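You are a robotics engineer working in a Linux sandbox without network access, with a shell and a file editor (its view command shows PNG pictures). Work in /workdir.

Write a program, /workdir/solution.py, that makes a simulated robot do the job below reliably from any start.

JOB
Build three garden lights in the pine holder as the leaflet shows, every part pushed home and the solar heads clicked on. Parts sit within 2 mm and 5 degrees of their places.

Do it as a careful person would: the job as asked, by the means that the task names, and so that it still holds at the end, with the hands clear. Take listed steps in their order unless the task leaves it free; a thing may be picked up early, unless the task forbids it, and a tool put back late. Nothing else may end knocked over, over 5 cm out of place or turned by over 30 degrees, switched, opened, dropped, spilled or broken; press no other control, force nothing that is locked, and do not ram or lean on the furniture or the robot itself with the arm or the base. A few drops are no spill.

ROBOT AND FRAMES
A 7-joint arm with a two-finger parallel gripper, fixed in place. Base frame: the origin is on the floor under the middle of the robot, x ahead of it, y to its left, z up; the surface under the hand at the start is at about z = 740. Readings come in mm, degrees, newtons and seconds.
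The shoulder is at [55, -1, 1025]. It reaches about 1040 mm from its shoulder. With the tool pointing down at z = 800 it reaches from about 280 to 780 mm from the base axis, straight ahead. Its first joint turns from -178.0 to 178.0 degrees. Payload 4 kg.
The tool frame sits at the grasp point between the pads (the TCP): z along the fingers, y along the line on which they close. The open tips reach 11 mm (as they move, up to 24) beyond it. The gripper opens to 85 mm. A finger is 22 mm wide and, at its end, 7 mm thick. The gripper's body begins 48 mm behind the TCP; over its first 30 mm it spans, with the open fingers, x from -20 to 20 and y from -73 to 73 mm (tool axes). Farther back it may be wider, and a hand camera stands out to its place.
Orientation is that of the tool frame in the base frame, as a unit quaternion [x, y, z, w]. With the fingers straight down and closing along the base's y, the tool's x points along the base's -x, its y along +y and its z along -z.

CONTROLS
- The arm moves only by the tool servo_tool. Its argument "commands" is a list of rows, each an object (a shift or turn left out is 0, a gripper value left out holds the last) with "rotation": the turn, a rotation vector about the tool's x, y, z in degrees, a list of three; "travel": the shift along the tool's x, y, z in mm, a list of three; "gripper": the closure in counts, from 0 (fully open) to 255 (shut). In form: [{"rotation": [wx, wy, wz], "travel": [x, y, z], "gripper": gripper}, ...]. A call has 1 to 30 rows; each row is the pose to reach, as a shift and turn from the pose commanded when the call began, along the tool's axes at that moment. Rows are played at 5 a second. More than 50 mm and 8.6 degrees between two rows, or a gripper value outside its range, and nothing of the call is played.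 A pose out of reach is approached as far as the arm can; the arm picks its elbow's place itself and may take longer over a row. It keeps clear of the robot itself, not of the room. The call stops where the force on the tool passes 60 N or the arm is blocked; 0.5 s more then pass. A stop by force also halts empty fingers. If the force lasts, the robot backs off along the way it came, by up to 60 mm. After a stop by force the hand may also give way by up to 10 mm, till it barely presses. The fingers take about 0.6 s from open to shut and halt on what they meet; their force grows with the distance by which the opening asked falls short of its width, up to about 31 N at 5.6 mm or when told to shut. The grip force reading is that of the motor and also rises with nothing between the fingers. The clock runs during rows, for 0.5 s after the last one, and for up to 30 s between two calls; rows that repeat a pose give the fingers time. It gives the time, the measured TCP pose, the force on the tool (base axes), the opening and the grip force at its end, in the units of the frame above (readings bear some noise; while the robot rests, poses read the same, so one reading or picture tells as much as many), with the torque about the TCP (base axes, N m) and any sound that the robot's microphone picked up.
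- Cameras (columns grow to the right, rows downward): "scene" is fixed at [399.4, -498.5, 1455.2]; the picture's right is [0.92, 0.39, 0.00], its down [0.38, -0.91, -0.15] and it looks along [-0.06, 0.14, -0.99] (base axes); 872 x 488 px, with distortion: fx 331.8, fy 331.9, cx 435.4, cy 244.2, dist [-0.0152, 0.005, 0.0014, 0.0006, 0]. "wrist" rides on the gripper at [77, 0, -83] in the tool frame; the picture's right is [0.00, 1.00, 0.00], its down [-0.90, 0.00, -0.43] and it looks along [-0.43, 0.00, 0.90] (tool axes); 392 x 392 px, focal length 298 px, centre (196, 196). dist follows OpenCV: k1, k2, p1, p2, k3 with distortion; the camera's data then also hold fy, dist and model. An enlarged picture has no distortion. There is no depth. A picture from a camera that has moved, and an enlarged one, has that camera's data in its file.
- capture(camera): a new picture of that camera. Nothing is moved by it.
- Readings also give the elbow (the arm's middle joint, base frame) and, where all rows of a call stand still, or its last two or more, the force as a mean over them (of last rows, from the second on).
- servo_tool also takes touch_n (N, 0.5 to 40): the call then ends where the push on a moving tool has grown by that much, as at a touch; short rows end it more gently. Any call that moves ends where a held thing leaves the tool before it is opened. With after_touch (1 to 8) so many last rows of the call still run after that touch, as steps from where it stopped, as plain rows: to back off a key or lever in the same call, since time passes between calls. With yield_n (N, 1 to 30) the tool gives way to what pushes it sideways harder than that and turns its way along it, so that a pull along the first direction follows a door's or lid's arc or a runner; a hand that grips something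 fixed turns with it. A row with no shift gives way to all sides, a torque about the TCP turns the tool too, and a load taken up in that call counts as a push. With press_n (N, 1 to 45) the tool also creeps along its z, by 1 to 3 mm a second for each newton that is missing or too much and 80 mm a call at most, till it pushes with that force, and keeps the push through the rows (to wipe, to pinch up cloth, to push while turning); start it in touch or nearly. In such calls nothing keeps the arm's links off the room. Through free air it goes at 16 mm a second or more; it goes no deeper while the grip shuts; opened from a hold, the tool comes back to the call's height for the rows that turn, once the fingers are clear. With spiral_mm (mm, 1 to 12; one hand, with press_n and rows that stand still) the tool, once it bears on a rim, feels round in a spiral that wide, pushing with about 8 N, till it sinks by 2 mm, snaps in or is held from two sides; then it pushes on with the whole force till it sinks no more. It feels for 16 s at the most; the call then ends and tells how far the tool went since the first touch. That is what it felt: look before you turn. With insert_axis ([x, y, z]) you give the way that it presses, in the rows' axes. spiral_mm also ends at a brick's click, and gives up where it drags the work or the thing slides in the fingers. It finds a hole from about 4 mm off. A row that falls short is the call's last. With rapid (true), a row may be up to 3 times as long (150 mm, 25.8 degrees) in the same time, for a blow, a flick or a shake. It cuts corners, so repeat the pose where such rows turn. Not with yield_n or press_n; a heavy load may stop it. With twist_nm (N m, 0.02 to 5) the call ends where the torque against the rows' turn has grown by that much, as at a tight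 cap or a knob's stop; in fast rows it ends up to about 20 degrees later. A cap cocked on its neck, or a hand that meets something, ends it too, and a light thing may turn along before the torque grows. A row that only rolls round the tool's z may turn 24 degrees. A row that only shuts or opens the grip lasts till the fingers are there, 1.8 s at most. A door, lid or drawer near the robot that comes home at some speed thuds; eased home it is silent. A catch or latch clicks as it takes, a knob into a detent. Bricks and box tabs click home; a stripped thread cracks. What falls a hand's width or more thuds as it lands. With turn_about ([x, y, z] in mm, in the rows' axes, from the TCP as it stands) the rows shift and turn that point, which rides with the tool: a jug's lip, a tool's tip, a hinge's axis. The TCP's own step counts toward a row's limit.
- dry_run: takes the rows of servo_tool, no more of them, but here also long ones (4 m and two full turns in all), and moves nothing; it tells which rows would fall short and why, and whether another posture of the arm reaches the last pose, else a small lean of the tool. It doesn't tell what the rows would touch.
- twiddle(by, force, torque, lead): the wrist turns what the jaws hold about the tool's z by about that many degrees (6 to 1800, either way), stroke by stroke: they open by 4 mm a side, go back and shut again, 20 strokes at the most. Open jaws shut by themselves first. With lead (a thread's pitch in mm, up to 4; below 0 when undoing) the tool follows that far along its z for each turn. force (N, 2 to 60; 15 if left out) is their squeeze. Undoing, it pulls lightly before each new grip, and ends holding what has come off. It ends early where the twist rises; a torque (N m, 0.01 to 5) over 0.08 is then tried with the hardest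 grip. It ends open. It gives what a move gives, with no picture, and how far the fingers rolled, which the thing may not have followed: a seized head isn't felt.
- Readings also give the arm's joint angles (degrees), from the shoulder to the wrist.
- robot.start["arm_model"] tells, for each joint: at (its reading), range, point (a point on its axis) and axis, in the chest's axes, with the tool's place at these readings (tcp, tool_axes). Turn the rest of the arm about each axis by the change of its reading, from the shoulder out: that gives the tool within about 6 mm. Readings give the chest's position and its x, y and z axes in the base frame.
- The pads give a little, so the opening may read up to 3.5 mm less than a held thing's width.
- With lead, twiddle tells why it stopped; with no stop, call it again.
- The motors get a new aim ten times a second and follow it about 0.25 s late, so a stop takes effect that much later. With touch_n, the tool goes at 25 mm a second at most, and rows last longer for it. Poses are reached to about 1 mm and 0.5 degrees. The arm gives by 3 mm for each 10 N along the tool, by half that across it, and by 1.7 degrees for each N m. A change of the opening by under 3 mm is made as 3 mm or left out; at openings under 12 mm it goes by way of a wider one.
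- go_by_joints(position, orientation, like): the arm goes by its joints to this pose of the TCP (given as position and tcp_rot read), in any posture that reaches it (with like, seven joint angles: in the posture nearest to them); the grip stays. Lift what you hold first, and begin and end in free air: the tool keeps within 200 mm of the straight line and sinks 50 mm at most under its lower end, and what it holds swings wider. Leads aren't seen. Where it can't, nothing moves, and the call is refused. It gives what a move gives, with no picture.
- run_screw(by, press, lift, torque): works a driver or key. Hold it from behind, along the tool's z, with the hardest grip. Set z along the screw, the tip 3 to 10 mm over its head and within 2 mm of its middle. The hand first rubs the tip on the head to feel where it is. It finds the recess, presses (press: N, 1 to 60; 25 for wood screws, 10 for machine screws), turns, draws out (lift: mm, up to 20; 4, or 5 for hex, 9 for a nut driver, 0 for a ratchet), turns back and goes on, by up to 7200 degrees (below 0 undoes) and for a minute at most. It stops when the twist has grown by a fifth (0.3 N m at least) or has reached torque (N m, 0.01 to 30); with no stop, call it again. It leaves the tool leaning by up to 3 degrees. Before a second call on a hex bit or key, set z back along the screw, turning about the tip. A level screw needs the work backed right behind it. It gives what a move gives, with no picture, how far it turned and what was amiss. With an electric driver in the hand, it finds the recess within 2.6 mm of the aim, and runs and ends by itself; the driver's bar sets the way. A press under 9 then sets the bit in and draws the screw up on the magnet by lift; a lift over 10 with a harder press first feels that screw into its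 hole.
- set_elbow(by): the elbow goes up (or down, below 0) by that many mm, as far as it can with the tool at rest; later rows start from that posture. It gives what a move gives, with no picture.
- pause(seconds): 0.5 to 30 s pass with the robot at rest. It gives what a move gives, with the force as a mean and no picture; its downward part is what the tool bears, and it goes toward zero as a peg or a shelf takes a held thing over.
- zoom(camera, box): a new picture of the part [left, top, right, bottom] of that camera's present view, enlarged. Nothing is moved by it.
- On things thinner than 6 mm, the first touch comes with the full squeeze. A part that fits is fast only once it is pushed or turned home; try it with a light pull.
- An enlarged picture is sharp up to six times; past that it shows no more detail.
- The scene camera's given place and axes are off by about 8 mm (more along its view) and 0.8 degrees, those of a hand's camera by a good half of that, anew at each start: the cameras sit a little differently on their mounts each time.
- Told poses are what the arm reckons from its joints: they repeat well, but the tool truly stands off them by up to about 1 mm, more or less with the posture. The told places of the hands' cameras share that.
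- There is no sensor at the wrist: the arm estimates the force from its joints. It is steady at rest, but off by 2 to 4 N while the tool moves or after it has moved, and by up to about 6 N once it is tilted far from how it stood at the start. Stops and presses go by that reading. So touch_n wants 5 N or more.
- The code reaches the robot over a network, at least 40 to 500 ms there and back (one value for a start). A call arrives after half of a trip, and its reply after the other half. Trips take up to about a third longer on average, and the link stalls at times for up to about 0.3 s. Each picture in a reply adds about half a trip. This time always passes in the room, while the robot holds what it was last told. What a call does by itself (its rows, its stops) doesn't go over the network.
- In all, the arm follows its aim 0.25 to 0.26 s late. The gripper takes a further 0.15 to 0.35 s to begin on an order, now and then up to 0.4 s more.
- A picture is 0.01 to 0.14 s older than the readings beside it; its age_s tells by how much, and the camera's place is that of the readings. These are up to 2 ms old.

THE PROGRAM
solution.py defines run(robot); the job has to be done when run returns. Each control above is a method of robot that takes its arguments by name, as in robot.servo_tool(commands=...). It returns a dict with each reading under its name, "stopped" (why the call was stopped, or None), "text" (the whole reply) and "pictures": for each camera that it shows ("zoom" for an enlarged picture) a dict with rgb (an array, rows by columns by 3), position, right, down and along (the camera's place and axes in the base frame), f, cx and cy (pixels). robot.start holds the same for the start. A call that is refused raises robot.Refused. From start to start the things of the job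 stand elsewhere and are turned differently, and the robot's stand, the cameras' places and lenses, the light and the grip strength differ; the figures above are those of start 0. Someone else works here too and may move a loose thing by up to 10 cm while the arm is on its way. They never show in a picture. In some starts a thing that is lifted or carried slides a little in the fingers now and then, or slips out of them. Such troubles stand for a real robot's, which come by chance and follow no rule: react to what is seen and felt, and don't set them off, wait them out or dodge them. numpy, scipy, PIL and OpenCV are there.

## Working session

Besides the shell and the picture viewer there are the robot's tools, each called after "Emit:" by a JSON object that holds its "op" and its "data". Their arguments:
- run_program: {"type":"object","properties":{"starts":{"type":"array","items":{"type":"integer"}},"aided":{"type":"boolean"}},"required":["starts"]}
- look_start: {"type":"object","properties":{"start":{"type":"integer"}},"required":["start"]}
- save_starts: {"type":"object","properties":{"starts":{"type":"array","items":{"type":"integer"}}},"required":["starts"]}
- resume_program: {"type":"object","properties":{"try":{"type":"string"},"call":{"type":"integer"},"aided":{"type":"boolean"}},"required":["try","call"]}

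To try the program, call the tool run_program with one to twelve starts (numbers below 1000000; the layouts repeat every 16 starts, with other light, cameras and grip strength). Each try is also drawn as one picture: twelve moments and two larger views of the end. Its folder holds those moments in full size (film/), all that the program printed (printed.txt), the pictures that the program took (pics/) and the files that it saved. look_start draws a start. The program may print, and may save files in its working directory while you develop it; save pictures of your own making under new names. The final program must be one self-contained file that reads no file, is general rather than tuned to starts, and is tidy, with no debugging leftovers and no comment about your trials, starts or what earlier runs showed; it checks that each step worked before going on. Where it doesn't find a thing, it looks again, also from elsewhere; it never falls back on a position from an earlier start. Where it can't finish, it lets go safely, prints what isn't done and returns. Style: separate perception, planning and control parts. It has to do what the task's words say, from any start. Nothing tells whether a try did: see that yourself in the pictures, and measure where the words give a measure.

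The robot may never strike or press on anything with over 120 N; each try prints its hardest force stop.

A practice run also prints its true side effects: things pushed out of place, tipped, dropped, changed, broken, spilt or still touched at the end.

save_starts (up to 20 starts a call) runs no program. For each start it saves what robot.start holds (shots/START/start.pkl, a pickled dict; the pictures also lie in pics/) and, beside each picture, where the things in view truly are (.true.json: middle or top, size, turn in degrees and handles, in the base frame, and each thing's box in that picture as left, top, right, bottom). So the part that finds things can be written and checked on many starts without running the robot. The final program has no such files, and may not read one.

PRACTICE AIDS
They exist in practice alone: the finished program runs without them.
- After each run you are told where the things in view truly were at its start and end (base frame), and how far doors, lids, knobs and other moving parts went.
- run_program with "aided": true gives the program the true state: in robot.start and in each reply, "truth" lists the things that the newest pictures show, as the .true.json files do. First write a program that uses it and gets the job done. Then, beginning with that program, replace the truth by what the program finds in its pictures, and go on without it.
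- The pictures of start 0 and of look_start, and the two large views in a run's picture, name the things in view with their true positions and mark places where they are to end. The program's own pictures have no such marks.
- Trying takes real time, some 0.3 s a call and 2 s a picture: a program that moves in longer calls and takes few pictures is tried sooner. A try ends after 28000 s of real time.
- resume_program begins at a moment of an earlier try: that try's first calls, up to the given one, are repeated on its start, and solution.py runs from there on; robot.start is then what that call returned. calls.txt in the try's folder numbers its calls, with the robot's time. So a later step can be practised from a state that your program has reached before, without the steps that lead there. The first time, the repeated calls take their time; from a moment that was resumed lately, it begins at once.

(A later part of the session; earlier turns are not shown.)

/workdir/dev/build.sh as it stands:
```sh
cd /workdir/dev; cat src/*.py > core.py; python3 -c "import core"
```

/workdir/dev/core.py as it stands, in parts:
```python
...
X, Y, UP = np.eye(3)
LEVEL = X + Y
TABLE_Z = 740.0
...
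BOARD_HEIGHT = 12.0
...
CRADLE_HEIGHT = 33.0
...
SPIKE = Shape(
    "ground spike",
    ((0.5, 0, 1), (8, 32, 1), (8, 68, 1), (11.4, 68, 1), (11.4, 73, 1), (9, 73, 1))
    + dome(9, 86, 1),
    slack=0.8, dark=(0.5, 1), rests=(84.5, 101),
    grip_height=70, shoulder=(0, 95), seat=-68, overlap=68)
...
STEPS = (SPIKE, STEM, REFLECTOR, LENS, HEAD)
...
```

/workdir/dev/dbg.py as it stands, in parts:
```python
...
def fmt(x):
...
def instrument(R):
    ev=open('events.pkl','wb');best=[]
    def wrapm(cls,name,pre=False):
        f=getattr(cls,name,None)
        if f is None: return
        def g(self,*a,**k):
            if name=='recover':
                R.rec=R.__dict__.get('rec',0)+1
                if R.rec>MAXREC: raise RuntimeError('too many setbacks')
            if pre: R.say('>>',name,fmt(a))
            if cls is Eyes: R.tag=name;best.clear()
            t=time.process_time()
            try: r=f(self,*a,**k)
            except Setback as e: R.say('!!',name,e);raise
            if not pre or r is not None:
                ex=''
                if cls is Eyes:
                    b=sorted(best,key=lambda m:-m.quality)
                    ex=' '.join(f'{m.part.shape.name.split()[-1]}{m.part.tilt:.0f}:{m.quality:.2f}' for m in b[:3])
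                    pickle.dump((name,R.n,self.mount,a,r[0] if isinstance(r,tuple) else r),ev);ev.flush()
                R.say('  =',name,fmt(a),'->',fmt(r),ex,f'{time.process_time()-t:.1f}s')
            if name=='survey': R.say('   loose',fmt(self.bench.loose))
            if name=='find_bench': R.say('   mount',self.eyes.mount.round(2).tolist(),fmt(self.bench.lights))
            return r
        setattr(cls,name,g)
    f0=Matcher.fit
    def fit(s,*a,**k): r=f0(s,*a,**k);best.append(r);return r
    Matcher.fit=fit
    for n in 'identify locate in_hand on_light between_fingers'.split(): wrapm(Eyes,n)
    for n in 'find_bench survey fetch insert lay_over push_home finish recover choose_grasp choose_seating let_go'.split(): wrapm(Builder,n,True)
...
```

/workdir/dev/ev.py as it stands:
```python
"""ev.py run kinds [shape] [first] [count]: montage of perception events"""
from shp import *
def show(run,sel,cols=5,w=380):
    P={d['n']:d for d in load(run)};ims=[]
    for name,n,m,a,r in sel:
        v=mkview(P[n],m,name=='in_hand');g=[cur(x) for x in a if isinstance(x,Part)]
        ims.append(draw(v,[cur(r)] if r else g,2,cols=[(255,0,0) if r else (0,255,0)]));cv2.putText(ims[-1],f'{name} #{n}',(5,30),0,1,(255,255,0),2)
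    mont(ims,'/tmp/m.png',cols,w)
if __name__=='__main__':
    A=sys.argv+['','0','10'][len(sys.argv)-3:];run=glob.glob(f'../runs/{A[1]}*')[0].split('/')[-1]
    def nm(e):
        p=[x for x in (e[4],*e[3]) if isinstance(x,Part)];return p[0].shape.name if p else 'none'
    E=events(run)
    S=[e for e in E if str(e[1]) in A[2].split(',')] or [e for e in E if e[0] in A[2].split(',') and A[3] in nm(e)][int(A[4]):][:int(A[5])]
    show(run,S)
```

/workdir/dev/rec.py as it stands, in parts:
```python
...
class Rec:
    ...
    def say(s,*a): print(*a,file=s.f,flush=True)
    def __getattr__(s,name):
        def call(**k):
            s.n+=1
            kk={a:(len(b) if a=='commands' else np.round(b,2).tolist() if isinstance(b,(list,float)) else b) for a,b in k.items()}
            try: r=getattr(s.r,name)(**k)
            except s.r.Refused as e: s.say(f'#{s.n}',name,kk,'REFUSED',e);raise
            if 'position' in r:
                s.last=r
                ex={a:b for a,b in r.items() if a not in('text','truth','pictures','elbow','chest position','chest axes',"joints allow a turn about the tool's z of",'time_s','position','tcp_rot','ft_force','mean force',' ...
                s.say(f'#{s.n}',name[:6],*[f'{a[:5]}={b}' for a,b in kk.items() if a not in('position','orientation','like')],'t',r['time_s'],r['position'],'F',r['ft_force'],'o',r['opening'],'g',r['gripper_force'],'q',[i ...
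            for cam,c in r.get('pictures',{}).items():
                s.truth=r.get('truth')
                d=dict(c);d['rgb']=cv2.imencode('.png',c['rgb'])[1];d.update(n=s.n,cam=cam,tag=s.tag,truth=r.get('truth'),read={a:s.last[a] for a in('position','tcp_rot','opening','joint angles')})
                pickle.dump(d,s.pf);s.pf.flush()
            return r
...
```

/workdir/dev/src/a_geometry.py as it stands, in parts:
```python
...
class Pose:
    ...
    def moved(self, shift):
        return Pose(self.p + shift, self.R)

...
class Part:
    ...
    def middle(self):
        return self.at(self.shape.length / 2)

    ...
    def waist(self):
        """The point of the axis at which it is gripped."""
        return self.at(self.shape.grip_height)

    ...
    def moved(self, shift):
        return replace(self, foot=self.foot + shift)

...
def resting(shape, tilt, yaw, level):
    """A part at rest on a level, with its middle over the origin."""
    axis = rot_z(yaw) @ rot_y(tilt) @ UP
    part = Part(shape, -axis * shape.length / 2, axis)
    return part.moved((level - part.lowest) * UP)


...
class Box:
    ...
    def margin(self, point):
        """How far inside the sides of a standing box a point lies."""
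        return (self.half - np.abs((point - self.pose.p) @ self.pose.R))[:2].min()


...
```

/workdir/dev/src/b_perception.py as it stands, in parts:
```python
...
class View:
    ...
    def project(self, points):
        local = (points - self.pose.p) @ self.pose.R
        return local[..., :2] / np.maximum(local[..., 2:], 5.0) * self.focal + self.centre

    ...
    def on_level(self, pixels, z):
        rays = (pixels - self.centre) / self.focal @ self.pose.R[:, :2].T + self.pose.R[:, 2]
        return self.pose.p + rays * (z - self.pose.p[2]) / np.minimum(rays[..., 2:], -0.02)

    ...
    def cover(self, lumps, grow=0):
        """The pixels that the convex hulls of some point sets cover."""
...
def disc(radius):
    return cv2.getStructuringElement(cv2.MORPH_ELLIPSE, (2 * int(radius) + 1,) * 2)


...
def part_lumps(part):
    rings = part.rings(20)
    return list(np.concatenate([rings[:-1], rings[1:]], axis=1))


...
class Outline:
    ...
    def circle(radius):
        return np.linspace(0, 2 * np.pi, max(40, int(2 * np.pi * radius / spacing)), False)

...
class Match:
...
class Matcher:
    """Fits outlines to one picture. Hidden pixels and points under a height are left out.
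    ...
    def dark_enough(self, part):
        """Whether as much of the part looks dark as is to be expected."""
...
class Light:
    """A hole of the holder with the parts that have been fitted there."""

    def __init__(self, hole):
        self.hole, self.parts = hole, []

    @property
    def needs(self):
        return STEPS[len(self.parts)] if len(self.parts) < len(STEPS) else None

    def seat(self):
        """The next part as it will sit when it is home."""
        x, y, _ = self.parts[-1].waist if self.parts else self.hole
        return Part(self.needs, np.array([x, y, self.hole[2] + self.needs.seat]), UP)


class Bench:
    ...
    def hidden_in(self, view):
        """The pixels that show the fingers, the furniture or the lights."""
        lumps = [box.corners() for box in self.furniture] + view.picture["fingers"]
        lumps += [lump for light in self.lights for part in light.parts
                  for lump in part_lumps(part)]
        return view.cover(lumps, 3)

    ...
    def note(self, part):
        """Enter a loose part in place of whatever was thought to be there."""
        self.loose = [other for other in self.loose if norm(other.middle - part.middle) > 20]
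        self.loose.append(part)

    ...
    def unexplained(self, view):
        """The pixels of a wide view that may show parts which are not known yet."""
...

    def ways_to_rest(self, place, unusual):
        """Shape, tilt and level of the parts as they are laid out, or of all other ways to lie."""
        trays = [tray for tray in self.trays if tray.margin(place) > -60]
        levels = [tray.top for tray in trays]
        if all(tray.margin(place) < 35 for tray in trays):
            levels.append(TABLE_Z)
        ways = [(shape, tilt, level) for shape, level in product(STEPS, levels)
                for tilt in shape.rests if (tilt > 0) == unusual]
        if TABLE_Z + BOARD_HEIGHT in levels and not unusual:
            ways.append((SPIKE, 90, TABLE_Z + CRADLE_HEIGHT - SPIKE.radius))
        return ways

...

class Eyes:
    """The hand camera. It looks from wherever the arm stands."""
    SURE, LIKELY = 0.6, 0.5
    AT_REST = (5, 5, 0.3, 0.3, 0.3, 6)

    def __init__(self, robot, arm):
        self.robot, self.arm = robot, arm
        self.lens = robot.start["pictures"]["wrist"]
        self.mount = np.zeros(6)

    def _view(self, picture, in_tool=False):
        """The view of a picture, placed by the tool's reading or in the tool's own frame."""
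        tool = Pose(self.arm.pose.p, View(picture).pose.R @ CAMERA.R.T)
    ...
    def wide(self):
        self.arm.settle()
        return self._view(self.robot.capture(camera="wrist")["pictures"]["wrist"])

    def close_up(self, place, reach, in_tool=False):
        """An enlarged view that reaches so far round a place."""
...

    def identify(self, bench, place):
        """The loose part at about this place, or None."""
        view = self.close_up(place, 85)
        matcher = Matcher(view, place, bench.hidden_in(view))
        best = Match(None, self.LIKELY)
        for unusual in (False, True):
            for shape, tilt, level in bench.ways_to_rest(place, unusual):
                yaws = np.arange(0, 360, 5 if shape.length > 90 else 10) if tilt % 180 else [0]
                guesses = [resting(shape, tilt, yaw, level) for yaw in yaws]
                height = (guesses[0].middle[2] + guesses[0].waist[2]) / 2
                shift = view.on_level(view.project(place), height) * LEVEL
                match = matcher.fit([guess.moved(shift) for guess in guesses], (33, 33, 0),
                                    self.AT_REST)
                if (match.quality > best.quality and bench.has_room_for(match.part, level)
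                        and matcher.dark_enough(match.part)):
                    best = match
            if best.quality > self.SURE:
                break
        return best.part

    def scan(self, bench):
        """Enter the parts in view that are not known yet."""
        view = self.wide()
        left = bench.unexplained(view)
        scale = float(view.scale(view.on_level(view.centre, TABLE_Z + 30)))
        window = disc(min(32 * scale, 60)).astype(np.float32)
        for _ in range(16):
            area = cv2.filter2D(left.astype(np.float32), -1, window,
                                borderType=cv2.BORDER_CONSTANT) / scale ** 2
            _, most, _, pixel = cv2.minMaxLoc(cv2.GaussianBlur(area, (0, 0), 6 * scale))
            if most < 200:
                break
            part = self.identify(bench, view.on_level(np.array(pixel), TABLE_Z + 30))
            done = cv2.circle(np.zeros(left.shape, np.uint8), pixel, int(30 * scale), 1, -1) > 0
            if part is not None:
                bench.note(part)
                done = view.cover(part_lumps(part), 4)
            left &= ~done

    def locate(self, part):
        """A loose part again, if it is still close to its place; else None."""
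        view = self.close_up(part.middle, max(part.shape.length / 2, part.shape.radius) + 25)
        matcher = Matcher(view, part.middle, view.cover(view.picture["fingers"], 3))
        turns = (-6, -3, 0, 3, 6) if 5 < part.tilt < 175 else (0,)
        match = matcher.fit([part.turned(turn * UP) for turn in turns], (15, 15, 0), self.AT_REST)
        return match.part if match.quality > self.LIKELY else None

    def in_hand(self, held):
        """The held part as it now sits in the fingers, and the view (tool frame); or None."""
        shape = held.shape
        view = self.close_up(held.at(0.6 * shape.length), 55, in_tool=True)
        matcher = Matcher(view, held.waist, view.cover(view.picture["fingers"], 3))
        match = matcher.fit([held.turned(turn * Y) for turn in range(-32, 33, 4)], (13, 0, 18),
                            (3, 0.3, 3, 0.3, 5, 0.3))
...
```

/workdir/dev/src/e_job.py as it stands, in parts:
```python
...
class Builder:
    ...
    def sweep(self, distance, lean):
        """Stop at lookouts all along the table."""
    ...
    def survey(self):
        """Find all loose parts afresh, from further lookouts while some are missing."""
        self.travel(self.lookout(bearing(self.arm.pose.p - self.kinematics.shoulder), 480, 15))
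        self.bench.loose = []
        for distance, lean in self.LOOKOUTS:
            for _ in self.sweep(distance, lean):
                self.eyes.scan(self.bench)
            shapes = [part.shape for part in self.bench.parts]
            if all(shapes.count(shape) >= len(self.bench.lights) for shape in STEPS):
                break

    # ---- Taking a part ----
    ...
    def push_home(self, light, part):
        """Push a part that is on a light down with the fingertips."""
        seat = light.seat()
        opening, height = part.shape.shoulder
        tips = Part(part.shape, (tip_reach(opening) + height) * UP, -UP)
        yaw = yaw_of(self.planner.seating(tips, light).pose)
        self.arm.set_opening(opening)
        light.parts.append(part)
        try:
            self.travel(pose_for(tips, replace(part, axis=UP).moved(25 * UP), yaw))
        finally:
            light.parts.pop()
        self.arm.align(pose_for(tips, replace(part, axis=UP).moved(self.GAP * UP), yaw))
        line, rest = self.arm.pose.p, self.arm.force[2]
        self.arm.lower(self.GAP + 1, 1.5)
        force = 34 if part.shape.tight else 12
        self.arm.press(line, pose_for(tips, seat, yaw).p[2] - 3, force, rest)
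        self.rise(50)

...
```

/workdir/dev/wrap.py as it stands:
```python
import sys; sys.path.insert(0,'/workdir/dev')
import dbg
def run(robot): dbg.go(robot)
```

```bash
cd /workdir/dev && grep identify ../runs/011_start0/log.txt | cut -c1-200 | head -40; cat t2.py
```

```text
  = identify  [  61.8 -609.1  770. ] -> <head m[  64.2 -610.   749.7] t0.0 y-178> lens0:0.89 head0:0.69 base0:0.42 0.1s
  = identify  [ -56.2 -717.   770. ] -> <head m[ -57.7 -720.8  749.8] t0.2 y-93> lens0:0.78 head0:0.69 base0:0.39 0.2s
  = identify  [  70.6 -818.5  770. ] -> <base m[  69.1 -816.   777. ] t0.0 y95> base0:0.84 lens0:0.46 head0:0.43 0.2s
  = identify  [ 208.5 -379.3  770. ] -> <base m[ 212.2 -382.   777. ] t0.0 y109> base0:0.88 lens0:0.54 head0:0.45 0.2s
  = identify  [ 136.9 -707.1  770. ] -> <lens m[ 135.6 -705.3  762.5] t0.5 y-35> lens0:0.63 head0:0.34 base0:0.25 0.2s
  = identify  [ 136.6 -522.9  770. ] -> <lens m[ 138.3 -522.5  762.4] t0.3 y38> lens0:0.60 lens180:0.44 head180:0.40 4.0s
  = identify  [ 425.3 -700.8  770. ] -> <base m[ 424.7 -699.6  776.9] t0.0 y3> base0:0.84 base0:0.54 lens0:0.46 0.3s
  = identify  [ 315.  -448.2  770. ] -> <lens m[ 313.8 -446.9  762.7] t0.2 y47> lens0:0.72 head0:0.30 stem0:0.26 0.2s
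  = identify  [ 419.2 -292.1  770. ] -> <head m[ 419.1 -289.7  749.9] t0.0 y5> lens0:0.83 head0:0.64 base0:0.34 0.2s
  = identify  [ 663.8 -262.1  770. ] -> <stem m[ 647.9 -269.3  802. ] t0.2 y139> stem0:0.69 stem0:0.58 head91:0.52 9.3s
  = identify  [ 518.6 -191.7  770. ] -> <spike m[ 526.8 -197.   773. ] t90.0 y149> spike90:0.62 stem0:0.34 stem0:0.33 1.4s
  = identify  [ 552.7 -131.4  770. ] -> <spike m[ 562.9 -137.   773. ] t90.0 y149> spike90:0.68 lens0:0.31 stem0:0.26 0.9s
  = identify  [590.7 -70.9 770. ] -> <spike m[599.  -76.9 773. ] t90.0 y149> spike90:0.70 lens0:0.30 lens0:0.29 0.9s
  = identify  [ 705.2 -201.1  770. ] -> <stem m[ 683.5 -210.1  802. ] t0.4 y-159> stem0:0.72 stem0:0.50 head90:0.37 9.3s
  = identify  [ 746.8 -130.4  770. ] -> None stem0:0.64 stem0:0.43 head90:0.37 10.7s
  = identify  [ 730.7 -164.5  770. ] -> <head m[ 733.4 -132.   781.5] t89.6 y60> stem0:0.68 head90:0.53 head90:0.52 10.3s
  = identify  [ 730.5 -167.9  770. ] -> None stem0:0.68 head90:0.52 head90:0.52 9.4s
  = identify  [ 732.2 -167.5  770. ] -> <stem m[ 719.  -150.1  802. ] t0.3 y-164> stem0:0.77 stem0:0.52 head90:0.51 10.1s
  = identify  [ 730.3 -163.1  770. ] -> <head m[ 733.8 -131.9  781.5] t89.6 y59> stem0:0.72 head90:0.51 stem0:0.51 9.6s
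  = identify  [ 731.9 -166.7  770. ] -> <stem m[ 720.  -149.8  802. ] t0.1 y11> stem0:0.73 head90:0.53 head89:0.52 11.8s
  = identify  [ 690.6 -239.5  770. ] -> None stem0:0.68 stem0:0.48 head90:0.36 10.6s
  = identify  [ 649.9 -309.6  770. ] -> None stem0:0.69 stem0:0.46 head90:0.39 10.3s
  = identify  [ 421.5 -287.9  770. ] -> <head m[ 420.6 -289.1  750. ] t180.0 y-65> lens1:0.81 head180:0.71 head0:0.59 5.9s
  = identify  [ 660.7 -271.4  770. ] -> <stem m[ 647.6 -270.1  801.9] t0.8 y179> stem0:0.74 stem1:0.50 head90:0.47 12.3s
  = identify  [ 704.3 -199.9  770. ] -> None stem0:0.70 stem1:0.47 head90:0.36 10.9s
  = identify  [ 314.1 -467.1  770. ] -> <lens m[ 313.7 -446.2  762.5] t0.1 y149> lens0:0.50 lens180:0.33 spike101:0.23 2.6s
  = identify  [ 209. -379.  770.] -> <base m[ 212.1 -380.3  776.9] t0.0 y25> base0:0.84 lens0:0.54 head0:0.48 0.2s
  = identify  [ 423.  -700.2  770. ] -> <base m[ 424.4 -698.8  776.9] t0.0 y27> base0:0.82 base0:0.57 lens0:0.46 0.4s
  = identify  [  67.1 -608.4  770. ] -> <head m[  63.6 -610.3  749.7] t0.2 y-165> lens0:0.82 head0:0.70 base0:0.43 0.2s
  = identify  [ -50.5 -714.9  770. ] -> <head m[ -58.9 -720.3  749.9] t0.2 y-123> head0:0.70 lens0:0.66 base0:0.50 0.2s
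  = identify  [  67.3 -817.5  770. ] -> <base m[  68.9 -815.7  777. ] t0.0 y44> base0:0.82 lens0:0.42 head0:0.40 0.2s
  = identify  [ 137.5 -707.3  770. ] -> <lens m[ 136.3 -705.   762.4] t0.3 y-123> lens0:0.58 lens180:0.45 head180:0.45 6.4s
  = identify  [ 139.6 -520.8  770. ] -> <lens m[ 138.5 -521.9  762.6] t0.2 y-15> lens0:0.64 base0:0.35 head0:0.27 0.2s
  = identify  [ 705.4 -200.9  770. ] -> None stem0:0.69 stem0:0.46 head90:0.37 13.3s
  = identify  [ 691.2 -240.5  770. ] -> <stem m[ 683.6 -209.4  802. ] t0.5 y78> stem0:0.67 stem1:0.50 base90:0.37 12.9s
  = identify  [ 730.8 -163.9  770. ] -> <head m[ 733.7 -132.   781.5] t89.4 y60> stem0:0.74 head90:0.53 head89:0.53 12.9s
  = identify  [ 732.3 -167.5  770. ] -> <stem m[ 719.  -150.1  801.9] t0.7 y173> stem0:0.73 head90:0.53 stem1:0.51 13.2s
  = identify  [ 691.3 -240.4  770. ] -> None stem0:0.72 stem0:0.47 head90:0.38 12.9s
  = identify  [ 649.2 -310.4  770. ] -> None stem0:0.67 stem0:0.46 head90:0.41 12.1s
  = identify  [ 420.8 -288.1  770. ] -> <head m[ 419.2 -288.1  750. ] t0.1 y-87> lens0:0.81 head0:0.60 base0:0.41 0.2s
from shp import *
run='011_start0';P={d['n']:d for d in load(run)};E={e[1]:e for e in events(run)};ims=[]
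for n in (162,166,288):
    m=E[n][2];v=mkview(P[n],m);c=np.array([[684,-209.3,852.],[648,-269.6,852]][n>200])
    g=np.stack(np.meshgrid(*[np.arange(-15,15,.06)]*2,[0]),-1)[:,:,0]
    im=cv2.remap(v.rgb,v.project(c+g).astype(np.float32),None,cv2.INTER_CUBIC)
    sh=Shape('x',((9.3,-1,None),(9.3,0,None)),rims=((9.3,0,1),),slack=1);M=Matcher(v,c);p=M.refine(Part(sh,c,UP),(5,5,.01,.01,.01,.01)).part
    e,_=M.visible(p);o,s=M.offsets(e,1);print(n,p.foot,9.3+np.median(o),o.std())
    sh=Shape('x',((10.6,-1,None),(10.6,0,None)),rims=((10.6,0,-1),),slack=1);e,_=M.visible(Part(sh,p.foot,UP));o,s=M.offsets(e,1);print((10.6+o)[::3])
    sh=Shape('x',((10.6,0,0),(10.6,100,0)),slack=1);e,_=M.visible(Part(sh,p.foot-100*UP,UP));o,s=M.offsets(e,1);print(np.c_[e.points[:,2]-752,10.6+o][::5].T)
    ims.append(im)
m=pickle.load(open('/tmp/cal.pkl','rb'))[0][0]
import glob
ims+=[X0(6,n)['rgb'] for n in('b00','b10','b20','b21','b30')]
mont(ims,'/tmp/m.png',4,480)
```

```bash
cd /workdir/dev && python3 - <<'E'
p='src/b_perception.py';s=open(p).read()
a=s.index("    def ways_to_rest(");b=s.index("class Eyes:")
s=s[:a]+'''    def lacking(self, parts):
        """The shapes of which there are too few among some parts for all the lights."""
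        shapes = [part.shape for part in parts]
        return [shape for shape in STEPS if shapes.count(shape) < len(self.lights)]

    def ways_to_rest(self, place, toppled):
        """Shape, tilt and level of the parts as they are laid out, or of missing ones toppled."""
        trays = [tray for tray in self.trays if tray.margin(place) > -60]
        levels = [tray.top for tray in trays]
        if all(tray.margin(place) < 35 for tray in trays):
            levels.append(TABLE_Z)
        shapes = self.lacking(self.parts if toppled else self.fitted)
        ways = [(shape, tilt, level) for shape, level in product(shapes, levels)
                for tilt in shape.rests if toppled or tilt == 0]
        if SPIKE in shapes and TABLE_Z + BOARD_HEIGHT in levels:
            ways.append((SPIKE, 90, TABLE_Z + CRADLE_HEIGHT - SPIKE.radius))
        return ways

    def has_room_for(self, part, level):
        """Whether a part can be resting on that level where it is."""
        tops = [tray.top for tray in self.trays if tray.margin(part.middle) > 0]
        beneath = max(tops, default=TABLE_Z)
        return ((level > TABLE_Z) == (beneath > TABLE_Z)
                and all(norm(part.middle - other.middle) > 20 for other in self.loose))


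AT_REST = (5, 5, 0.3, 0.3, 0.3, 6)


def identify(bench, view, place, toppled):
    """The best match for a loose part at about a place in a close view."""
    matcher = Matcher(view, place, bench.hidden_in(view))
    best = Match(None, 0.0)
    for shape, tilt, level in bench.ways_to_rest(place, toppled):
        yaws = np.arange(0, 360, 5 if shape.length > 90 else 10) if tilt % 180 else [0]
        guesses = [resting(shape, tilt, yaw, level) for yaw in yaws]
        height = (guesses[0].middle[2] + guesses[0].waist[2]) / 2
        shift = view.on_level(view.project(place), height) * LEVEL
        match = matcher.fit([guess.moved(shift) for guess in guesses], (33, 33, 0), AT_REST)
        if (match.quality > best.quality and bench.has_room_for(match.part, level)
                and matcher.dark_enough(match.part)):
            best = match
    return best


'''+s[b:]
s=s.replace('''    @property
    def parts(self):
        return self.loose + [part for light in self.lights for part in light.parts]
''','''    @property
    def fitted(self):
        return [part for light in self.lights for part in light.parts]

    @property
    def parts(self):
        return self.loose + self.fitted
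''')
s=s.replace('''        lumps += [lump for light in self.lights for part in light.parts
                  for lump in part_lumps(part)]
''','''        lumps += [lump for part in self.fitted for lump in part_lumps(part)]
''')
s=s.replace("    AT_REST = (5, 5, 0.3, 0.3, 0.3, 6)\n","").replace("self.AT_REST","AT_REST")
a=s.index("    def identify(self");b=s.index("    def locate(")
s=s[:a]+'''    def scan(self, bench):
        """Enter the new parts in view. Gives close views of what could not be told, with places."""
        view = self.wide()
        left, doubtful = bench.unexplained(view), []
        scale = float(view.scale(view.on_level(view.centre, TABLE_Z + 30)))
        window = disc(min(32 * scale, 60)).astype(np.float32)
        for _ in range(16):
            area = cv2.filter2D(left.astype(np.float32), -1, window,
                                borderType=cv2.BORDER_CONSTANT) / scale ** 2
            _, most, _, pixel = cv2.minMaxLoc(cv2.GaussianBlur(area, (0, 0), 6 * scale))
            if most < 200:
                break
            place = view.on_level(np.array(pixel), TABLE_Z + 30)
            close = self.close_up(place, 85)
            match = identify(bench, close, place, toppled=False)
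            if match.quality > self.SURE:
                bench.note(match.part)
                left &= ~view.cover(part_lumps(match.part), 4)
            else:
                doubtful.append((close, place))
                left &= cv2.circle(np.ones(left.shape, np.uint8), pixel, int(30 * scale), 0, -1) > 0
        return doubtful

    def puzzle_out(self, bench, doubtful):
        """Enter the missing parts that doubtful views show, however they lie; the surest first."""
        matches = [identify(bench, view, place, toppled=True) for view, place in doubtful
                   if all(norm((place - part.middle)[:2]) > 25 for part in bench.loose)]
        for match in sorted(matches, key=lambda match: -match.quality):
            if (match.quality > self.LIKELY and match.part.shape in bench.lacking(bench.parts)
                    and all(norm(match.part.middle - part.middle) > 35 for part in bench.loose)):
                bench.note(match.part)

'''+s[b:]
s=s.replace("SURE, LIKELY = 0.6, 0.5","SURE, LIKELY = 0.58, 0.48")
open(p,'w').write(s)

p='src/e_job.py';s=open(p).read()
s=s.replace('''            for _ in self.sweep(distance, lean):
                self.eyes.scan(self.bench)
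            shapes = [part.shape for part in self.bench.parts]
            if all(shapes.count(shape) >= len(self.bench.lights) for shape in STEPS):
                break
''','''            doubtful = [sight for _ in self.sweep(distance, lean)
                        for sight in self.eyes.scan(self.bench)]
            self.eyes.puzzle_out(self.bench, doubtful)
            if not self.bench.lacking(self.bench.parts):
                break
''')
s=s.replace("moved(self.GAP * UP), yaw))\n        line","moved(self.GAP * UP), yaw), 0.9)\n        line")
open(p,'w').write(s)

p='dbg.py';s=open(p).read()
s=s.replace("    for n in 'identify locate","""    fi=core.identify
    def ident(bench,view,place,toppled):
        best.clear();t=time.process_time();r=fi(bench,view,place,toppled)
        b=sorted(best,key=lambda m:-m.quality)
        R.say('  = identify',toppled,place,'->',fmt(r),' '.join(f'{m.part.shape.name.split()[-1]}{m.part.tilt:.0f}:{m.quality:.2f}' for m in b[:3]),f'{time.process_time()-t:.1f}s')
        pickle.dump(('identify',view.picture['n'],R.mount,(place,toppled),r.part if r.quality>.48 else None),ev);ev.flush()
        return r
    core.identify=ident
    for n in 'locate""")
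s=s.replace("            if name=='find_bench': R.say(","            if name=='find_bench': R.mount=self.eyes.mount;R.say(")
open(p,'w').write(s)
p='rec.py';s=open(p).read()
s=s.replace("                s.truth=r.get('truth')\n","                s.truth=r.get('truth');c['n']=s.n\n")
open(p,'w').write(s)
E
sh build.sh; cp wrap.py ../solution.py
```

```text
(no output)
```

Emit:
{"op": "run_program", "data": {"starts": [0,1], "aided": true}}

```text
start 0: the program ran to its end; ended at 872 s after 565 calls; force stops 0; side effects: none; picture: runs/013_start0/film.png
truly, at the start (base frame, mm): ground spike middle [599.0, -77.0, 773.0], turned -121.0 degrees; steel stem middle [720.0, -149.0, 802.0], turned -121.0 degrees; reflector base middle [213.0, -381.0, 777.0], turned 116.0 degrees; ribbed lens middle [137.0, -705.0, 762.0], turned 10.0 degrees; ground spike middle [563.0, -137.0, 773.0], turned -121.0 degrees; steel stem middle [684.0, -209.0, 802.0], turned -121.0 degrees; reflector base middle [70.0, -815.0, 777.0], turned -115.0 degrees; ribbed lens middle [314.0, -446.0, 762.0], turned -133.0 degrees; ground spike middle [527.0, -197.0, 773.0], turned -121.0 degrees; steel stem middle [648.0, -270.0, 802.0], turned -121.0 degrees; reflector base middle [425.0, -699.0, 777.0], turned 94.0 degrees; ribbed lens middle [139.0, -522.0, 762.0], turned 150.0 degrees; solar head middle [419.0, -289.0, 750.0], turned -151.0 degrees; solar head middle [-57.0, -720.0, 750.0], turned -79.0 degrees; solar head middle [65.0, -609.0, 750.0], turned 93.0 degrees
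truly, at the end (base frame, mm): steel stem middle [314.0, -541.0, 870.0], turned 178.0 degrees; reflector base middle [470.0, -385.0, 935.0], turned 146.0 degrees; ribbed lens middle [314.0, -541.0, 963.0], turned -134.0 degrees; ground spike middle [314.0, -541.0, 794.0], turned 124.0 degrees; steel stem middle [470.0, -385.0, 870.0], turned -136.0 degrees; reflector base middle [314.0, -541.0, 935.0], turned 109.0 degrees; ribbed lens middle [470.0, -385.0, 963.0], turned 180.0 degrees; solar head middle [314.0, -541.0, 990.0], turned -136.0 degrees; solar head middle [392.0, -463.0, 990.0], turned 44.0 degrees; solar head middle [471.0, -385.0, 990.0], turned -134.0 degrees
Trying again: the arm did not get there.

start 1: the program ran to its end; ended at 303 s after 227 calls; force stops 0; side effects: none; picture: runs/013_start1/film.png
truly, at the start (base frame, mm): ground spike middle [61.0, 590.0, 773.0], turned -53.0 degrees; steel stem middle [173.0, 674.0, 802.0], turned -53.0 degrees; reflector base middle [406.0, 143.0, 777.0], turned -137.0 degrees; ribbed lens middle [232.0, 362.0, 762.0], turned -101.0 degrees; ground spike middle [102.0, 534.0, 773.0], turned -53.0 degrees; steel stem middle [215.0, 618.0, 802.0], turned -53.0 degrees; reflector base middle [642.0, 442.0, 777.0], turned -42.0 degrees; ribbed lens middle [475.0, 187.0, 762.0], turned -81.0 degrees; ground spike middle [144.0, 478.0, 773.0], turned -53.0 degrees; steel stem middle [257.0, 562.0, 802.0], turned -53.0 degrees; reflector base middle [887.0, 146.0, 777.0], turned 25.0 degrees; ribbed lens middle [654.0, -93.0, 762.0], turned -54.0 degrees; solar head middle [527.0, 73.0, 750.0], turned 0.0 degrees; solar head middle [396.0, 286.0, 750.0], turned 115.0 degrees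; solar head middle [701.0, -8.0, 750.0], turned 107.0 degrees; parts board middle [147.0, 567.0, 756.0], turned -53.0 degrees
truly, at the end (base frame, mm): ground spike middle [61.0, 590.0, 773.0], turned -53.0 degrees; steel stem middle [173.0, 674.0, 802.0], turned -53.0 degrees; reflector base middle [406.0, 143.0, 777.0], turned -137.0 degrees; ribbed lens middle [232.0, 362.0, 762.0], turned -101.0 degrees; ground spike middle [102.0, 534.0, 773.0], turned -53.0 degrees; steel stem middle [215.0, 618.0, 802.0], turned -53.0 degrees; reflector base middle [642.0, 442.0, 777.0], turned -42.0 degrees; ribbed lens middle [475.0, 187.0, 762.0], turned -81.0 degrees; ground spike middle [144.0, 478.0, 773.0], turned -53.0 degrees; steel stem middle [257.0, 562.0, 802.0], turned -53.0 degrees; reflector base middle [887.0, 146.0, 777.0], turned 25.0 degrees; ribbed lens middle [654.0, -93.0, 762.0], turned -54.0 degrees; solar head middle [527.0, 73.0, 750.0], turned 0.0 degrees; solar head middle [396.0, 286.0, 750.0], turned 115.0 degrees; solar head middle [701.0, -8.0, 750.0], turned 107.0 degrees; parts board middle [147.0, 567.0, 756.0], turned -53.0 degrees
Trying again: the ground spike is not between the fingers.
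Trying again: the ground spike is not between the fingers.
Trying again: the ground spike is not between the fingers.
Trying again: the ground spike is not between the fingers.
~~~~~~^^^
  File "/workdir/dev/core.py", line 1728, in run
    Builder(robot).build()
    ~~~~~~~~~~~~~~~~~~~~^^
  File "/workdir/dev/core.py", line 1723, in build
    self.recover()
    ~~~~~~~~~~~~^^
  File "/workdir/dev/dbg.py", line 24, in g
    if R.rec>MAXREC: raise RuntimeError('too many setbacks')
                     ^^^^^^^^^^^^^^^^^^^^^^^^^^^^^^^^^^^^^^^
RuntimeError: too many setbacks
```

View /workdir/runs/013_start0/film.png

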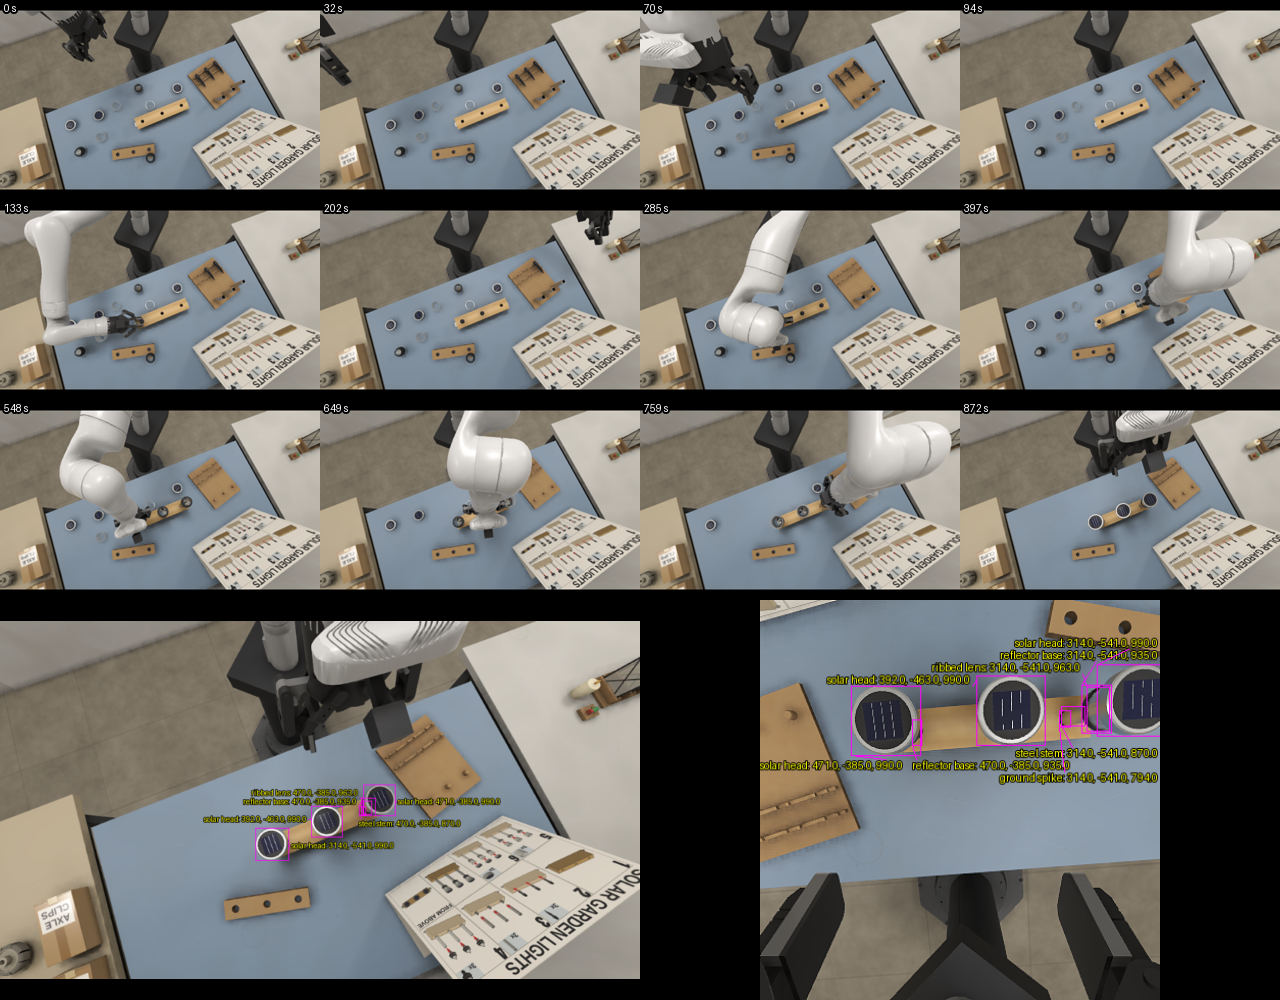

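```bash
cd /workdir/dev; grep -n '!!\|END\|push_home\|lay_over\|on_light\|snap' ../runs/013_start0/log.txt | cut -c1-190; echo; grep -n -B12 '!!' ../runs/013_start1/log.txt | head -30 | cut -c1-220
```

```text
83:  = on_light <light[ 314.4 -540.8  815. ] 0> -> <spike m[ 314.5 -541.   794.6] t0.1 y-65> spike0:0.86 0.1s
105:!! insert the arm did not get there
128:  = on_light <light[ 392.2 -463.   815. ] 0> -> <spike m[ 392.3 -463.2  794.5] t0.0 y-53> spike0:0.86 0.1s
164:  = on_light <light[ 470.  -385.3  815. ] 0> -> <spike m[ 470.1 -385.3  794.5] t0.1 y-24> spike0:0.86 0.2s
206:  = on_light <light[ 314.4 -540.8  815. ] 1> -> <stem m[ 314.  -540.5  869.6] t0.1 y38> stem0:0.83 0.1s
250:  = on_light <light[ 392.2 -463.   815. ] 1> -> <stem m[ 392.5 -462.5  870.2] t0.1 y32> stem0:0.84 0.1s
296:  = on_light <light[ 470.  -385.3  815. ] 1> -> <stem m[ 470.1 -385.1  870.6] t0.1 y-13> stem0:0.82 0.1s
342:  = on_light <light[ 470.  -385.3  815. ] 2> -> <base m[ 470.6 -385.   935.6] t0.0 y20> base0:0.84 0.1s
389:  = on_light <light[ 392.2 -463.   815. ] 2> -> <base m[ 392.6 -463.2  935.7] t0.0 y4> base0:0.82 0.2s
435:  = on_light <light[ 314.4 -540.8  815. ] 2> -> <base m[ 314.3 -541.6  935.4] t0.1 y-47> base0:0.84 0.2s
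477:  = on_light <light[ 470.  -385.3  815. ] 3> -> <lens m[ 470.7 -385.1  964. ] t0.4 y-24> lens0:0.70 0.3s
520:  = on_light <light[ 392.2 -463.   815. ] 3> -> <lens m[ 392.6 -463.2  963.6] t0.2 y-162> lens0:0.68 0.3s
563:  = on_light <light[ 314.4 -540.8  815. ] 3> -> <lens m[ 314.5 -541.5  964.3] t0.0 y-51> lens0:0.77 0.3s
599:#490 servo_ comma=3 t 759.2 [470.1, -385.2, 1001.4] F [-1.6, 3.3, 24.0] o 58.5 g 30.4 q [-30, 38, 28, 64, -17, 81, 97]  {'heard': 'snap'}
607:  = on_light <light[ 470.  -385.3  815. ] 4> -> <head m[ 470.2 -385.4  989.8] t0.0 y-79> head0:0.88 0.1s
642:#524 servo_ comma=3 t 812.3 [393.0, -462.9, 1004.0] F [-2.2, 2.2, 19.9] o 58.0 g 31.1 q [-44, 37, 28, 65, -24, 80, 88]  {'heard': 'snap'}
650:  = on_light <light[ 392.2 -463.   815. ] 4> -> <head m[ 391.7 -462.9  989.8] t0.1 y-145> head0:0.88 0.1s
686:#559 servo_ comma=3 t 861.6 [314.3, -542.2, 1003.0] F [-1.8, 2.8, 17.8] o 58.0 g 30.6 q [-56, 43, 29, 55, -26, 86, 96]  {'heard': 'snap'}
694:  = on_light <light[ 314.4 -540.8  815. ] 4> -> <head m[ 313.9 -541.2  989.8] t0.1 y168> head0:0.87 0.1s
696:END real 646 sim 871.5

66-#67 servo_ comma=30 t 103.9 [132.2, 572.0, 885.2] F [0.2, -1.7, -1.9] o 39.6 g 0.1 q [82, 41, -25, 91, 56, 56, 60]  
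67-#68 servo_ comma=5 t 105.5 [40.0, 575.0, 859.5] F [-1.9, -0.7, -1.7] o 39.6 g 0.1 q [90, 44, -27, 92, 62, 56, 67]  
68-#69 pause secon=0.5 t 106.7 [40.2, 575.0, 859.6] F [-1.8, -0.7, -1.7] o 39.6 g 0.0 q [90, 44, -27, 92, 62, 56, 67]  
69-  = locate <spike m[ 60.4 590.1 773. ] t90.0 y-143> -> <spike m[ 60.8 590.3 773.1] t90.2 y-143> spike90:0.54 0.1s
70-#71 servo_ comma=2 t 107.9 [39.2, 574.7, 859.7] F [-1.4, -1.1, -1.0] o 39.6 g 0.2 q [90, 44, -27, 92, 62, 56, 66]  
71-#72 pause secon=0.5 t 109.0 [39.3, 574.7, 859.6] F [-1.4, -1.1, -1.0] o 39.6 g 0.1 q [90, 44, -27, 92, 62, 56, 66]  
72-#73 servo_ comma=4 t 110.4 [39.5, 574.0, 829.9] F [0.4, -0.6, -2.8] o 39.6 g 0.1 q [91, 47, -26, 93, 65, 54, 63]  
73-#74 servo_ comma=10 touch=7.0 t 113.0 [40.3, 574.0, 790.1] F [-0.6, -1.0, -1.8] o 39.6 g 0.0 q [92, 51, -24, 94, 69, 50, 58]  
74-#75 pause secon=0.5 t 114.2 [40.3, 574.2, 790.4] F [-0.5, -1.0, -1.7] o 39.6 g 0.1 q [92, 51, -24, 94, 69, 50, 58]  
75-#76 servo_ comma=2 t 115.2 [39.2, 575.0, 790.4] F [-2.4, -0.1, -1.9] o 39.6 g 0.0 q [92, 51, -24, 94, 68, 51, 59]  
76-#77 pause secon=0.5 t 116.3 [39.1, 575.0, 790.4] F [-2.5, -0.1, -1.9] o 39.6 g 0.0 q [92, 51, -24, 94, 68, 51, 59]  
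77-  = in_hand <spike m[-14.2  -0.8  28.3] t119.9 y0> -> <spike m[-7.  -0.6 29.3] t132.6 y1>  spike133:0.58 0.1s
78:!! fetch the ground spike is not between the fingers
--
127-#120 pause secon=0.5 t 171.9 [41.6, 575.4, 858.1] F [-0.8, 0.4, -0.8] o 40.4 g 0.1 q [94, 43, -20, 92, 57, 53, 70]  
128-  = locate <spike m[ 60.3 590.1 773. ] t90.0 y-143> -> <spike m[ 60.9 590.2 773.1] t90.3 y-143> spike90:0.54 0.1s
129-#122 servo_ comma=2 t 173.2 [39.9, 574.0, 859.3] F [0.4, 0.0, -0.7] o 40.4 g 0.0 q [94, 43, -20, 92, 58, 53, 69]  
130-#123 pause secon=0.5 t 174.3 [39.9, 574.0, 859.1] F [0.3, -0.1, -0.8] o 40.4 g 0.0 q [94, 43, -20, 92, 58, 53, 69]  
131-#124 servo_ comma=2 t 175.3 [38.5, 574.4, 859.9] F [0.6, 1.1, -1.6] o 40.4 g 0.0 q [94, 43, -20, 92, 58, 53, 69]  
132-#125 pause secon=0.5 t 176.4 [38.5, 574.4, 859.8] F [0.6, 1.0, -1.5] o 40.4 g 0.0 q [94, 43, -20, 92, 58, 53, 69]  
133-#126 servo_ comma=4 t 177.8 [41.3, 574.6, 828.9] F [-1.2, -0.4, -1.7] o 40.4 g 0.0 q [95, 46, -19, 93, 60, 50, 66]  
134-#127 servo_ comma=10 touch=7.0 t 180.4 [40.9, 574.6, 788.9] F [-0.7, -0.1, -2.7] o 40.4 g 0.1 q [96, 50, -16, 94, 64, 46, 61]  
135-#128 pause secon=0.5 t 181.5 [41.0, 574.6, 789.1] F [-0.5, 0.0, -2.8] o 40.4 g 0.1 q [96, 50, -16, 94, 64, 46, 61]  
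136-#129 servo_ comma=2 t 182.5 [39.7, 574.0, 790.2] F [-0.6, 0.3, -1.5] o 40.4 g 0.0 q [97, 50, -16, 94, 64, 47, 61]  
137-#130 pause secon=0.5 t 183.6 [39.7, 574.0, 790.1] F [-0.5, 0.3, -1.6] o 40.4 g 0.0 q [97, 50, -16, 94, 64, 47, 61]  
138-  = in_hand <spike m[-14.4   0.4  28.2] t120.1 y0> -> <spike m[ 4.5  0.3 26.3] t149.2 y-0>  spike149:0.56 0.1s
139:!! fetch the ground spike is not between the fingers
--
182->> choose_grasp <light[504.8 279.3 815.3] 0>
183-  = choose_grasp <light[504.8 279.3 815.3] 0> -> <hold c95 <[ 38.7 574.3 790.4] yaw-143 lean-30> <spike m[ 60.2 590.3 773. ] t90.0 y-143>>  1.8s
```

```bash
cd /workdir/dev; rm -f /tmp/m.png; python3 ev.py 013_start1 locate,in_hand spike 0 4; sed -n 96,108p ../runs/013_start0/log.txt | cut -c1-200
```

```text
#94 servo_ comma=3 t 156.5 [537.0, -121.1, 789.3] F [-1.6, 2.3, -0.1] o 22.9 g 30.9 q [18, 46, 29, 136, -4, -34, -30]  
#95 servo_ comma=7 t 158.6 [536.7, -121.0, 859.4] F [-1.0, 2.0, -2.2] o 22.9 g 30.7 q [22, 33, 34, 134, -4, -20, -25]  
>> choose_seating <light[ 392.2 -463.   815. ] 0>
#96 pause secon=0.5 t 159.8 [536.7, -121.1, 859.2] F [-1.1, 1.9, -2.2] o 22.9 g 30.5 q [22, 33, 34, 134, -4, -21, -25]  
  = in_hand <spike m[12.2  0.4 32.6] t131.9 y-180> -> <spike m[12.2  0.1 32.1] t131.6 y-180>  spike131:0.83 0.1s
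  = choose_seating <light[ 392.2 -463.   815. ] 0> -> <hold c61 <[ 407.6 -458.9  843.3] yaw15 lean-48> <spike m[ 392.2 -463.   812.9] t0.0 y-87>>  0.1s
>> insert <light[ 392.2 -463.   815. ] 0> 15.0
#98 servo_ comma=30 t 167.4 [610.3, -314.3, 965.1] F [0.0, 1.9, 0.8] o 22.9 g 30.6 q [-36, 55, -29, 39, 27, 94, 68]  
#99 servo_ comma=14 t 170.8 [421.0, -453.7, 1024.0] F [-1.5, 0.9, -1.6] o 22.9 g 30.9 q [-27, 66, 47, 21, 1, 118, 77]  {'out of reach, approached as far as the arm can': 'row 8 (row 8: joint 6 at its 
!! insert the arm did not get there
>> recover 
>> choose_seating <light[ 392.2 -463.   815. ] 0>
#100 pause secon=0.5 t 171.9 [421.1, -453.8, 1023.9] F [-1.0, 0.8, -1.2] o 22.9 g 31.3 q [-27, 66, 47, 21, 1, 118, 77]  
```

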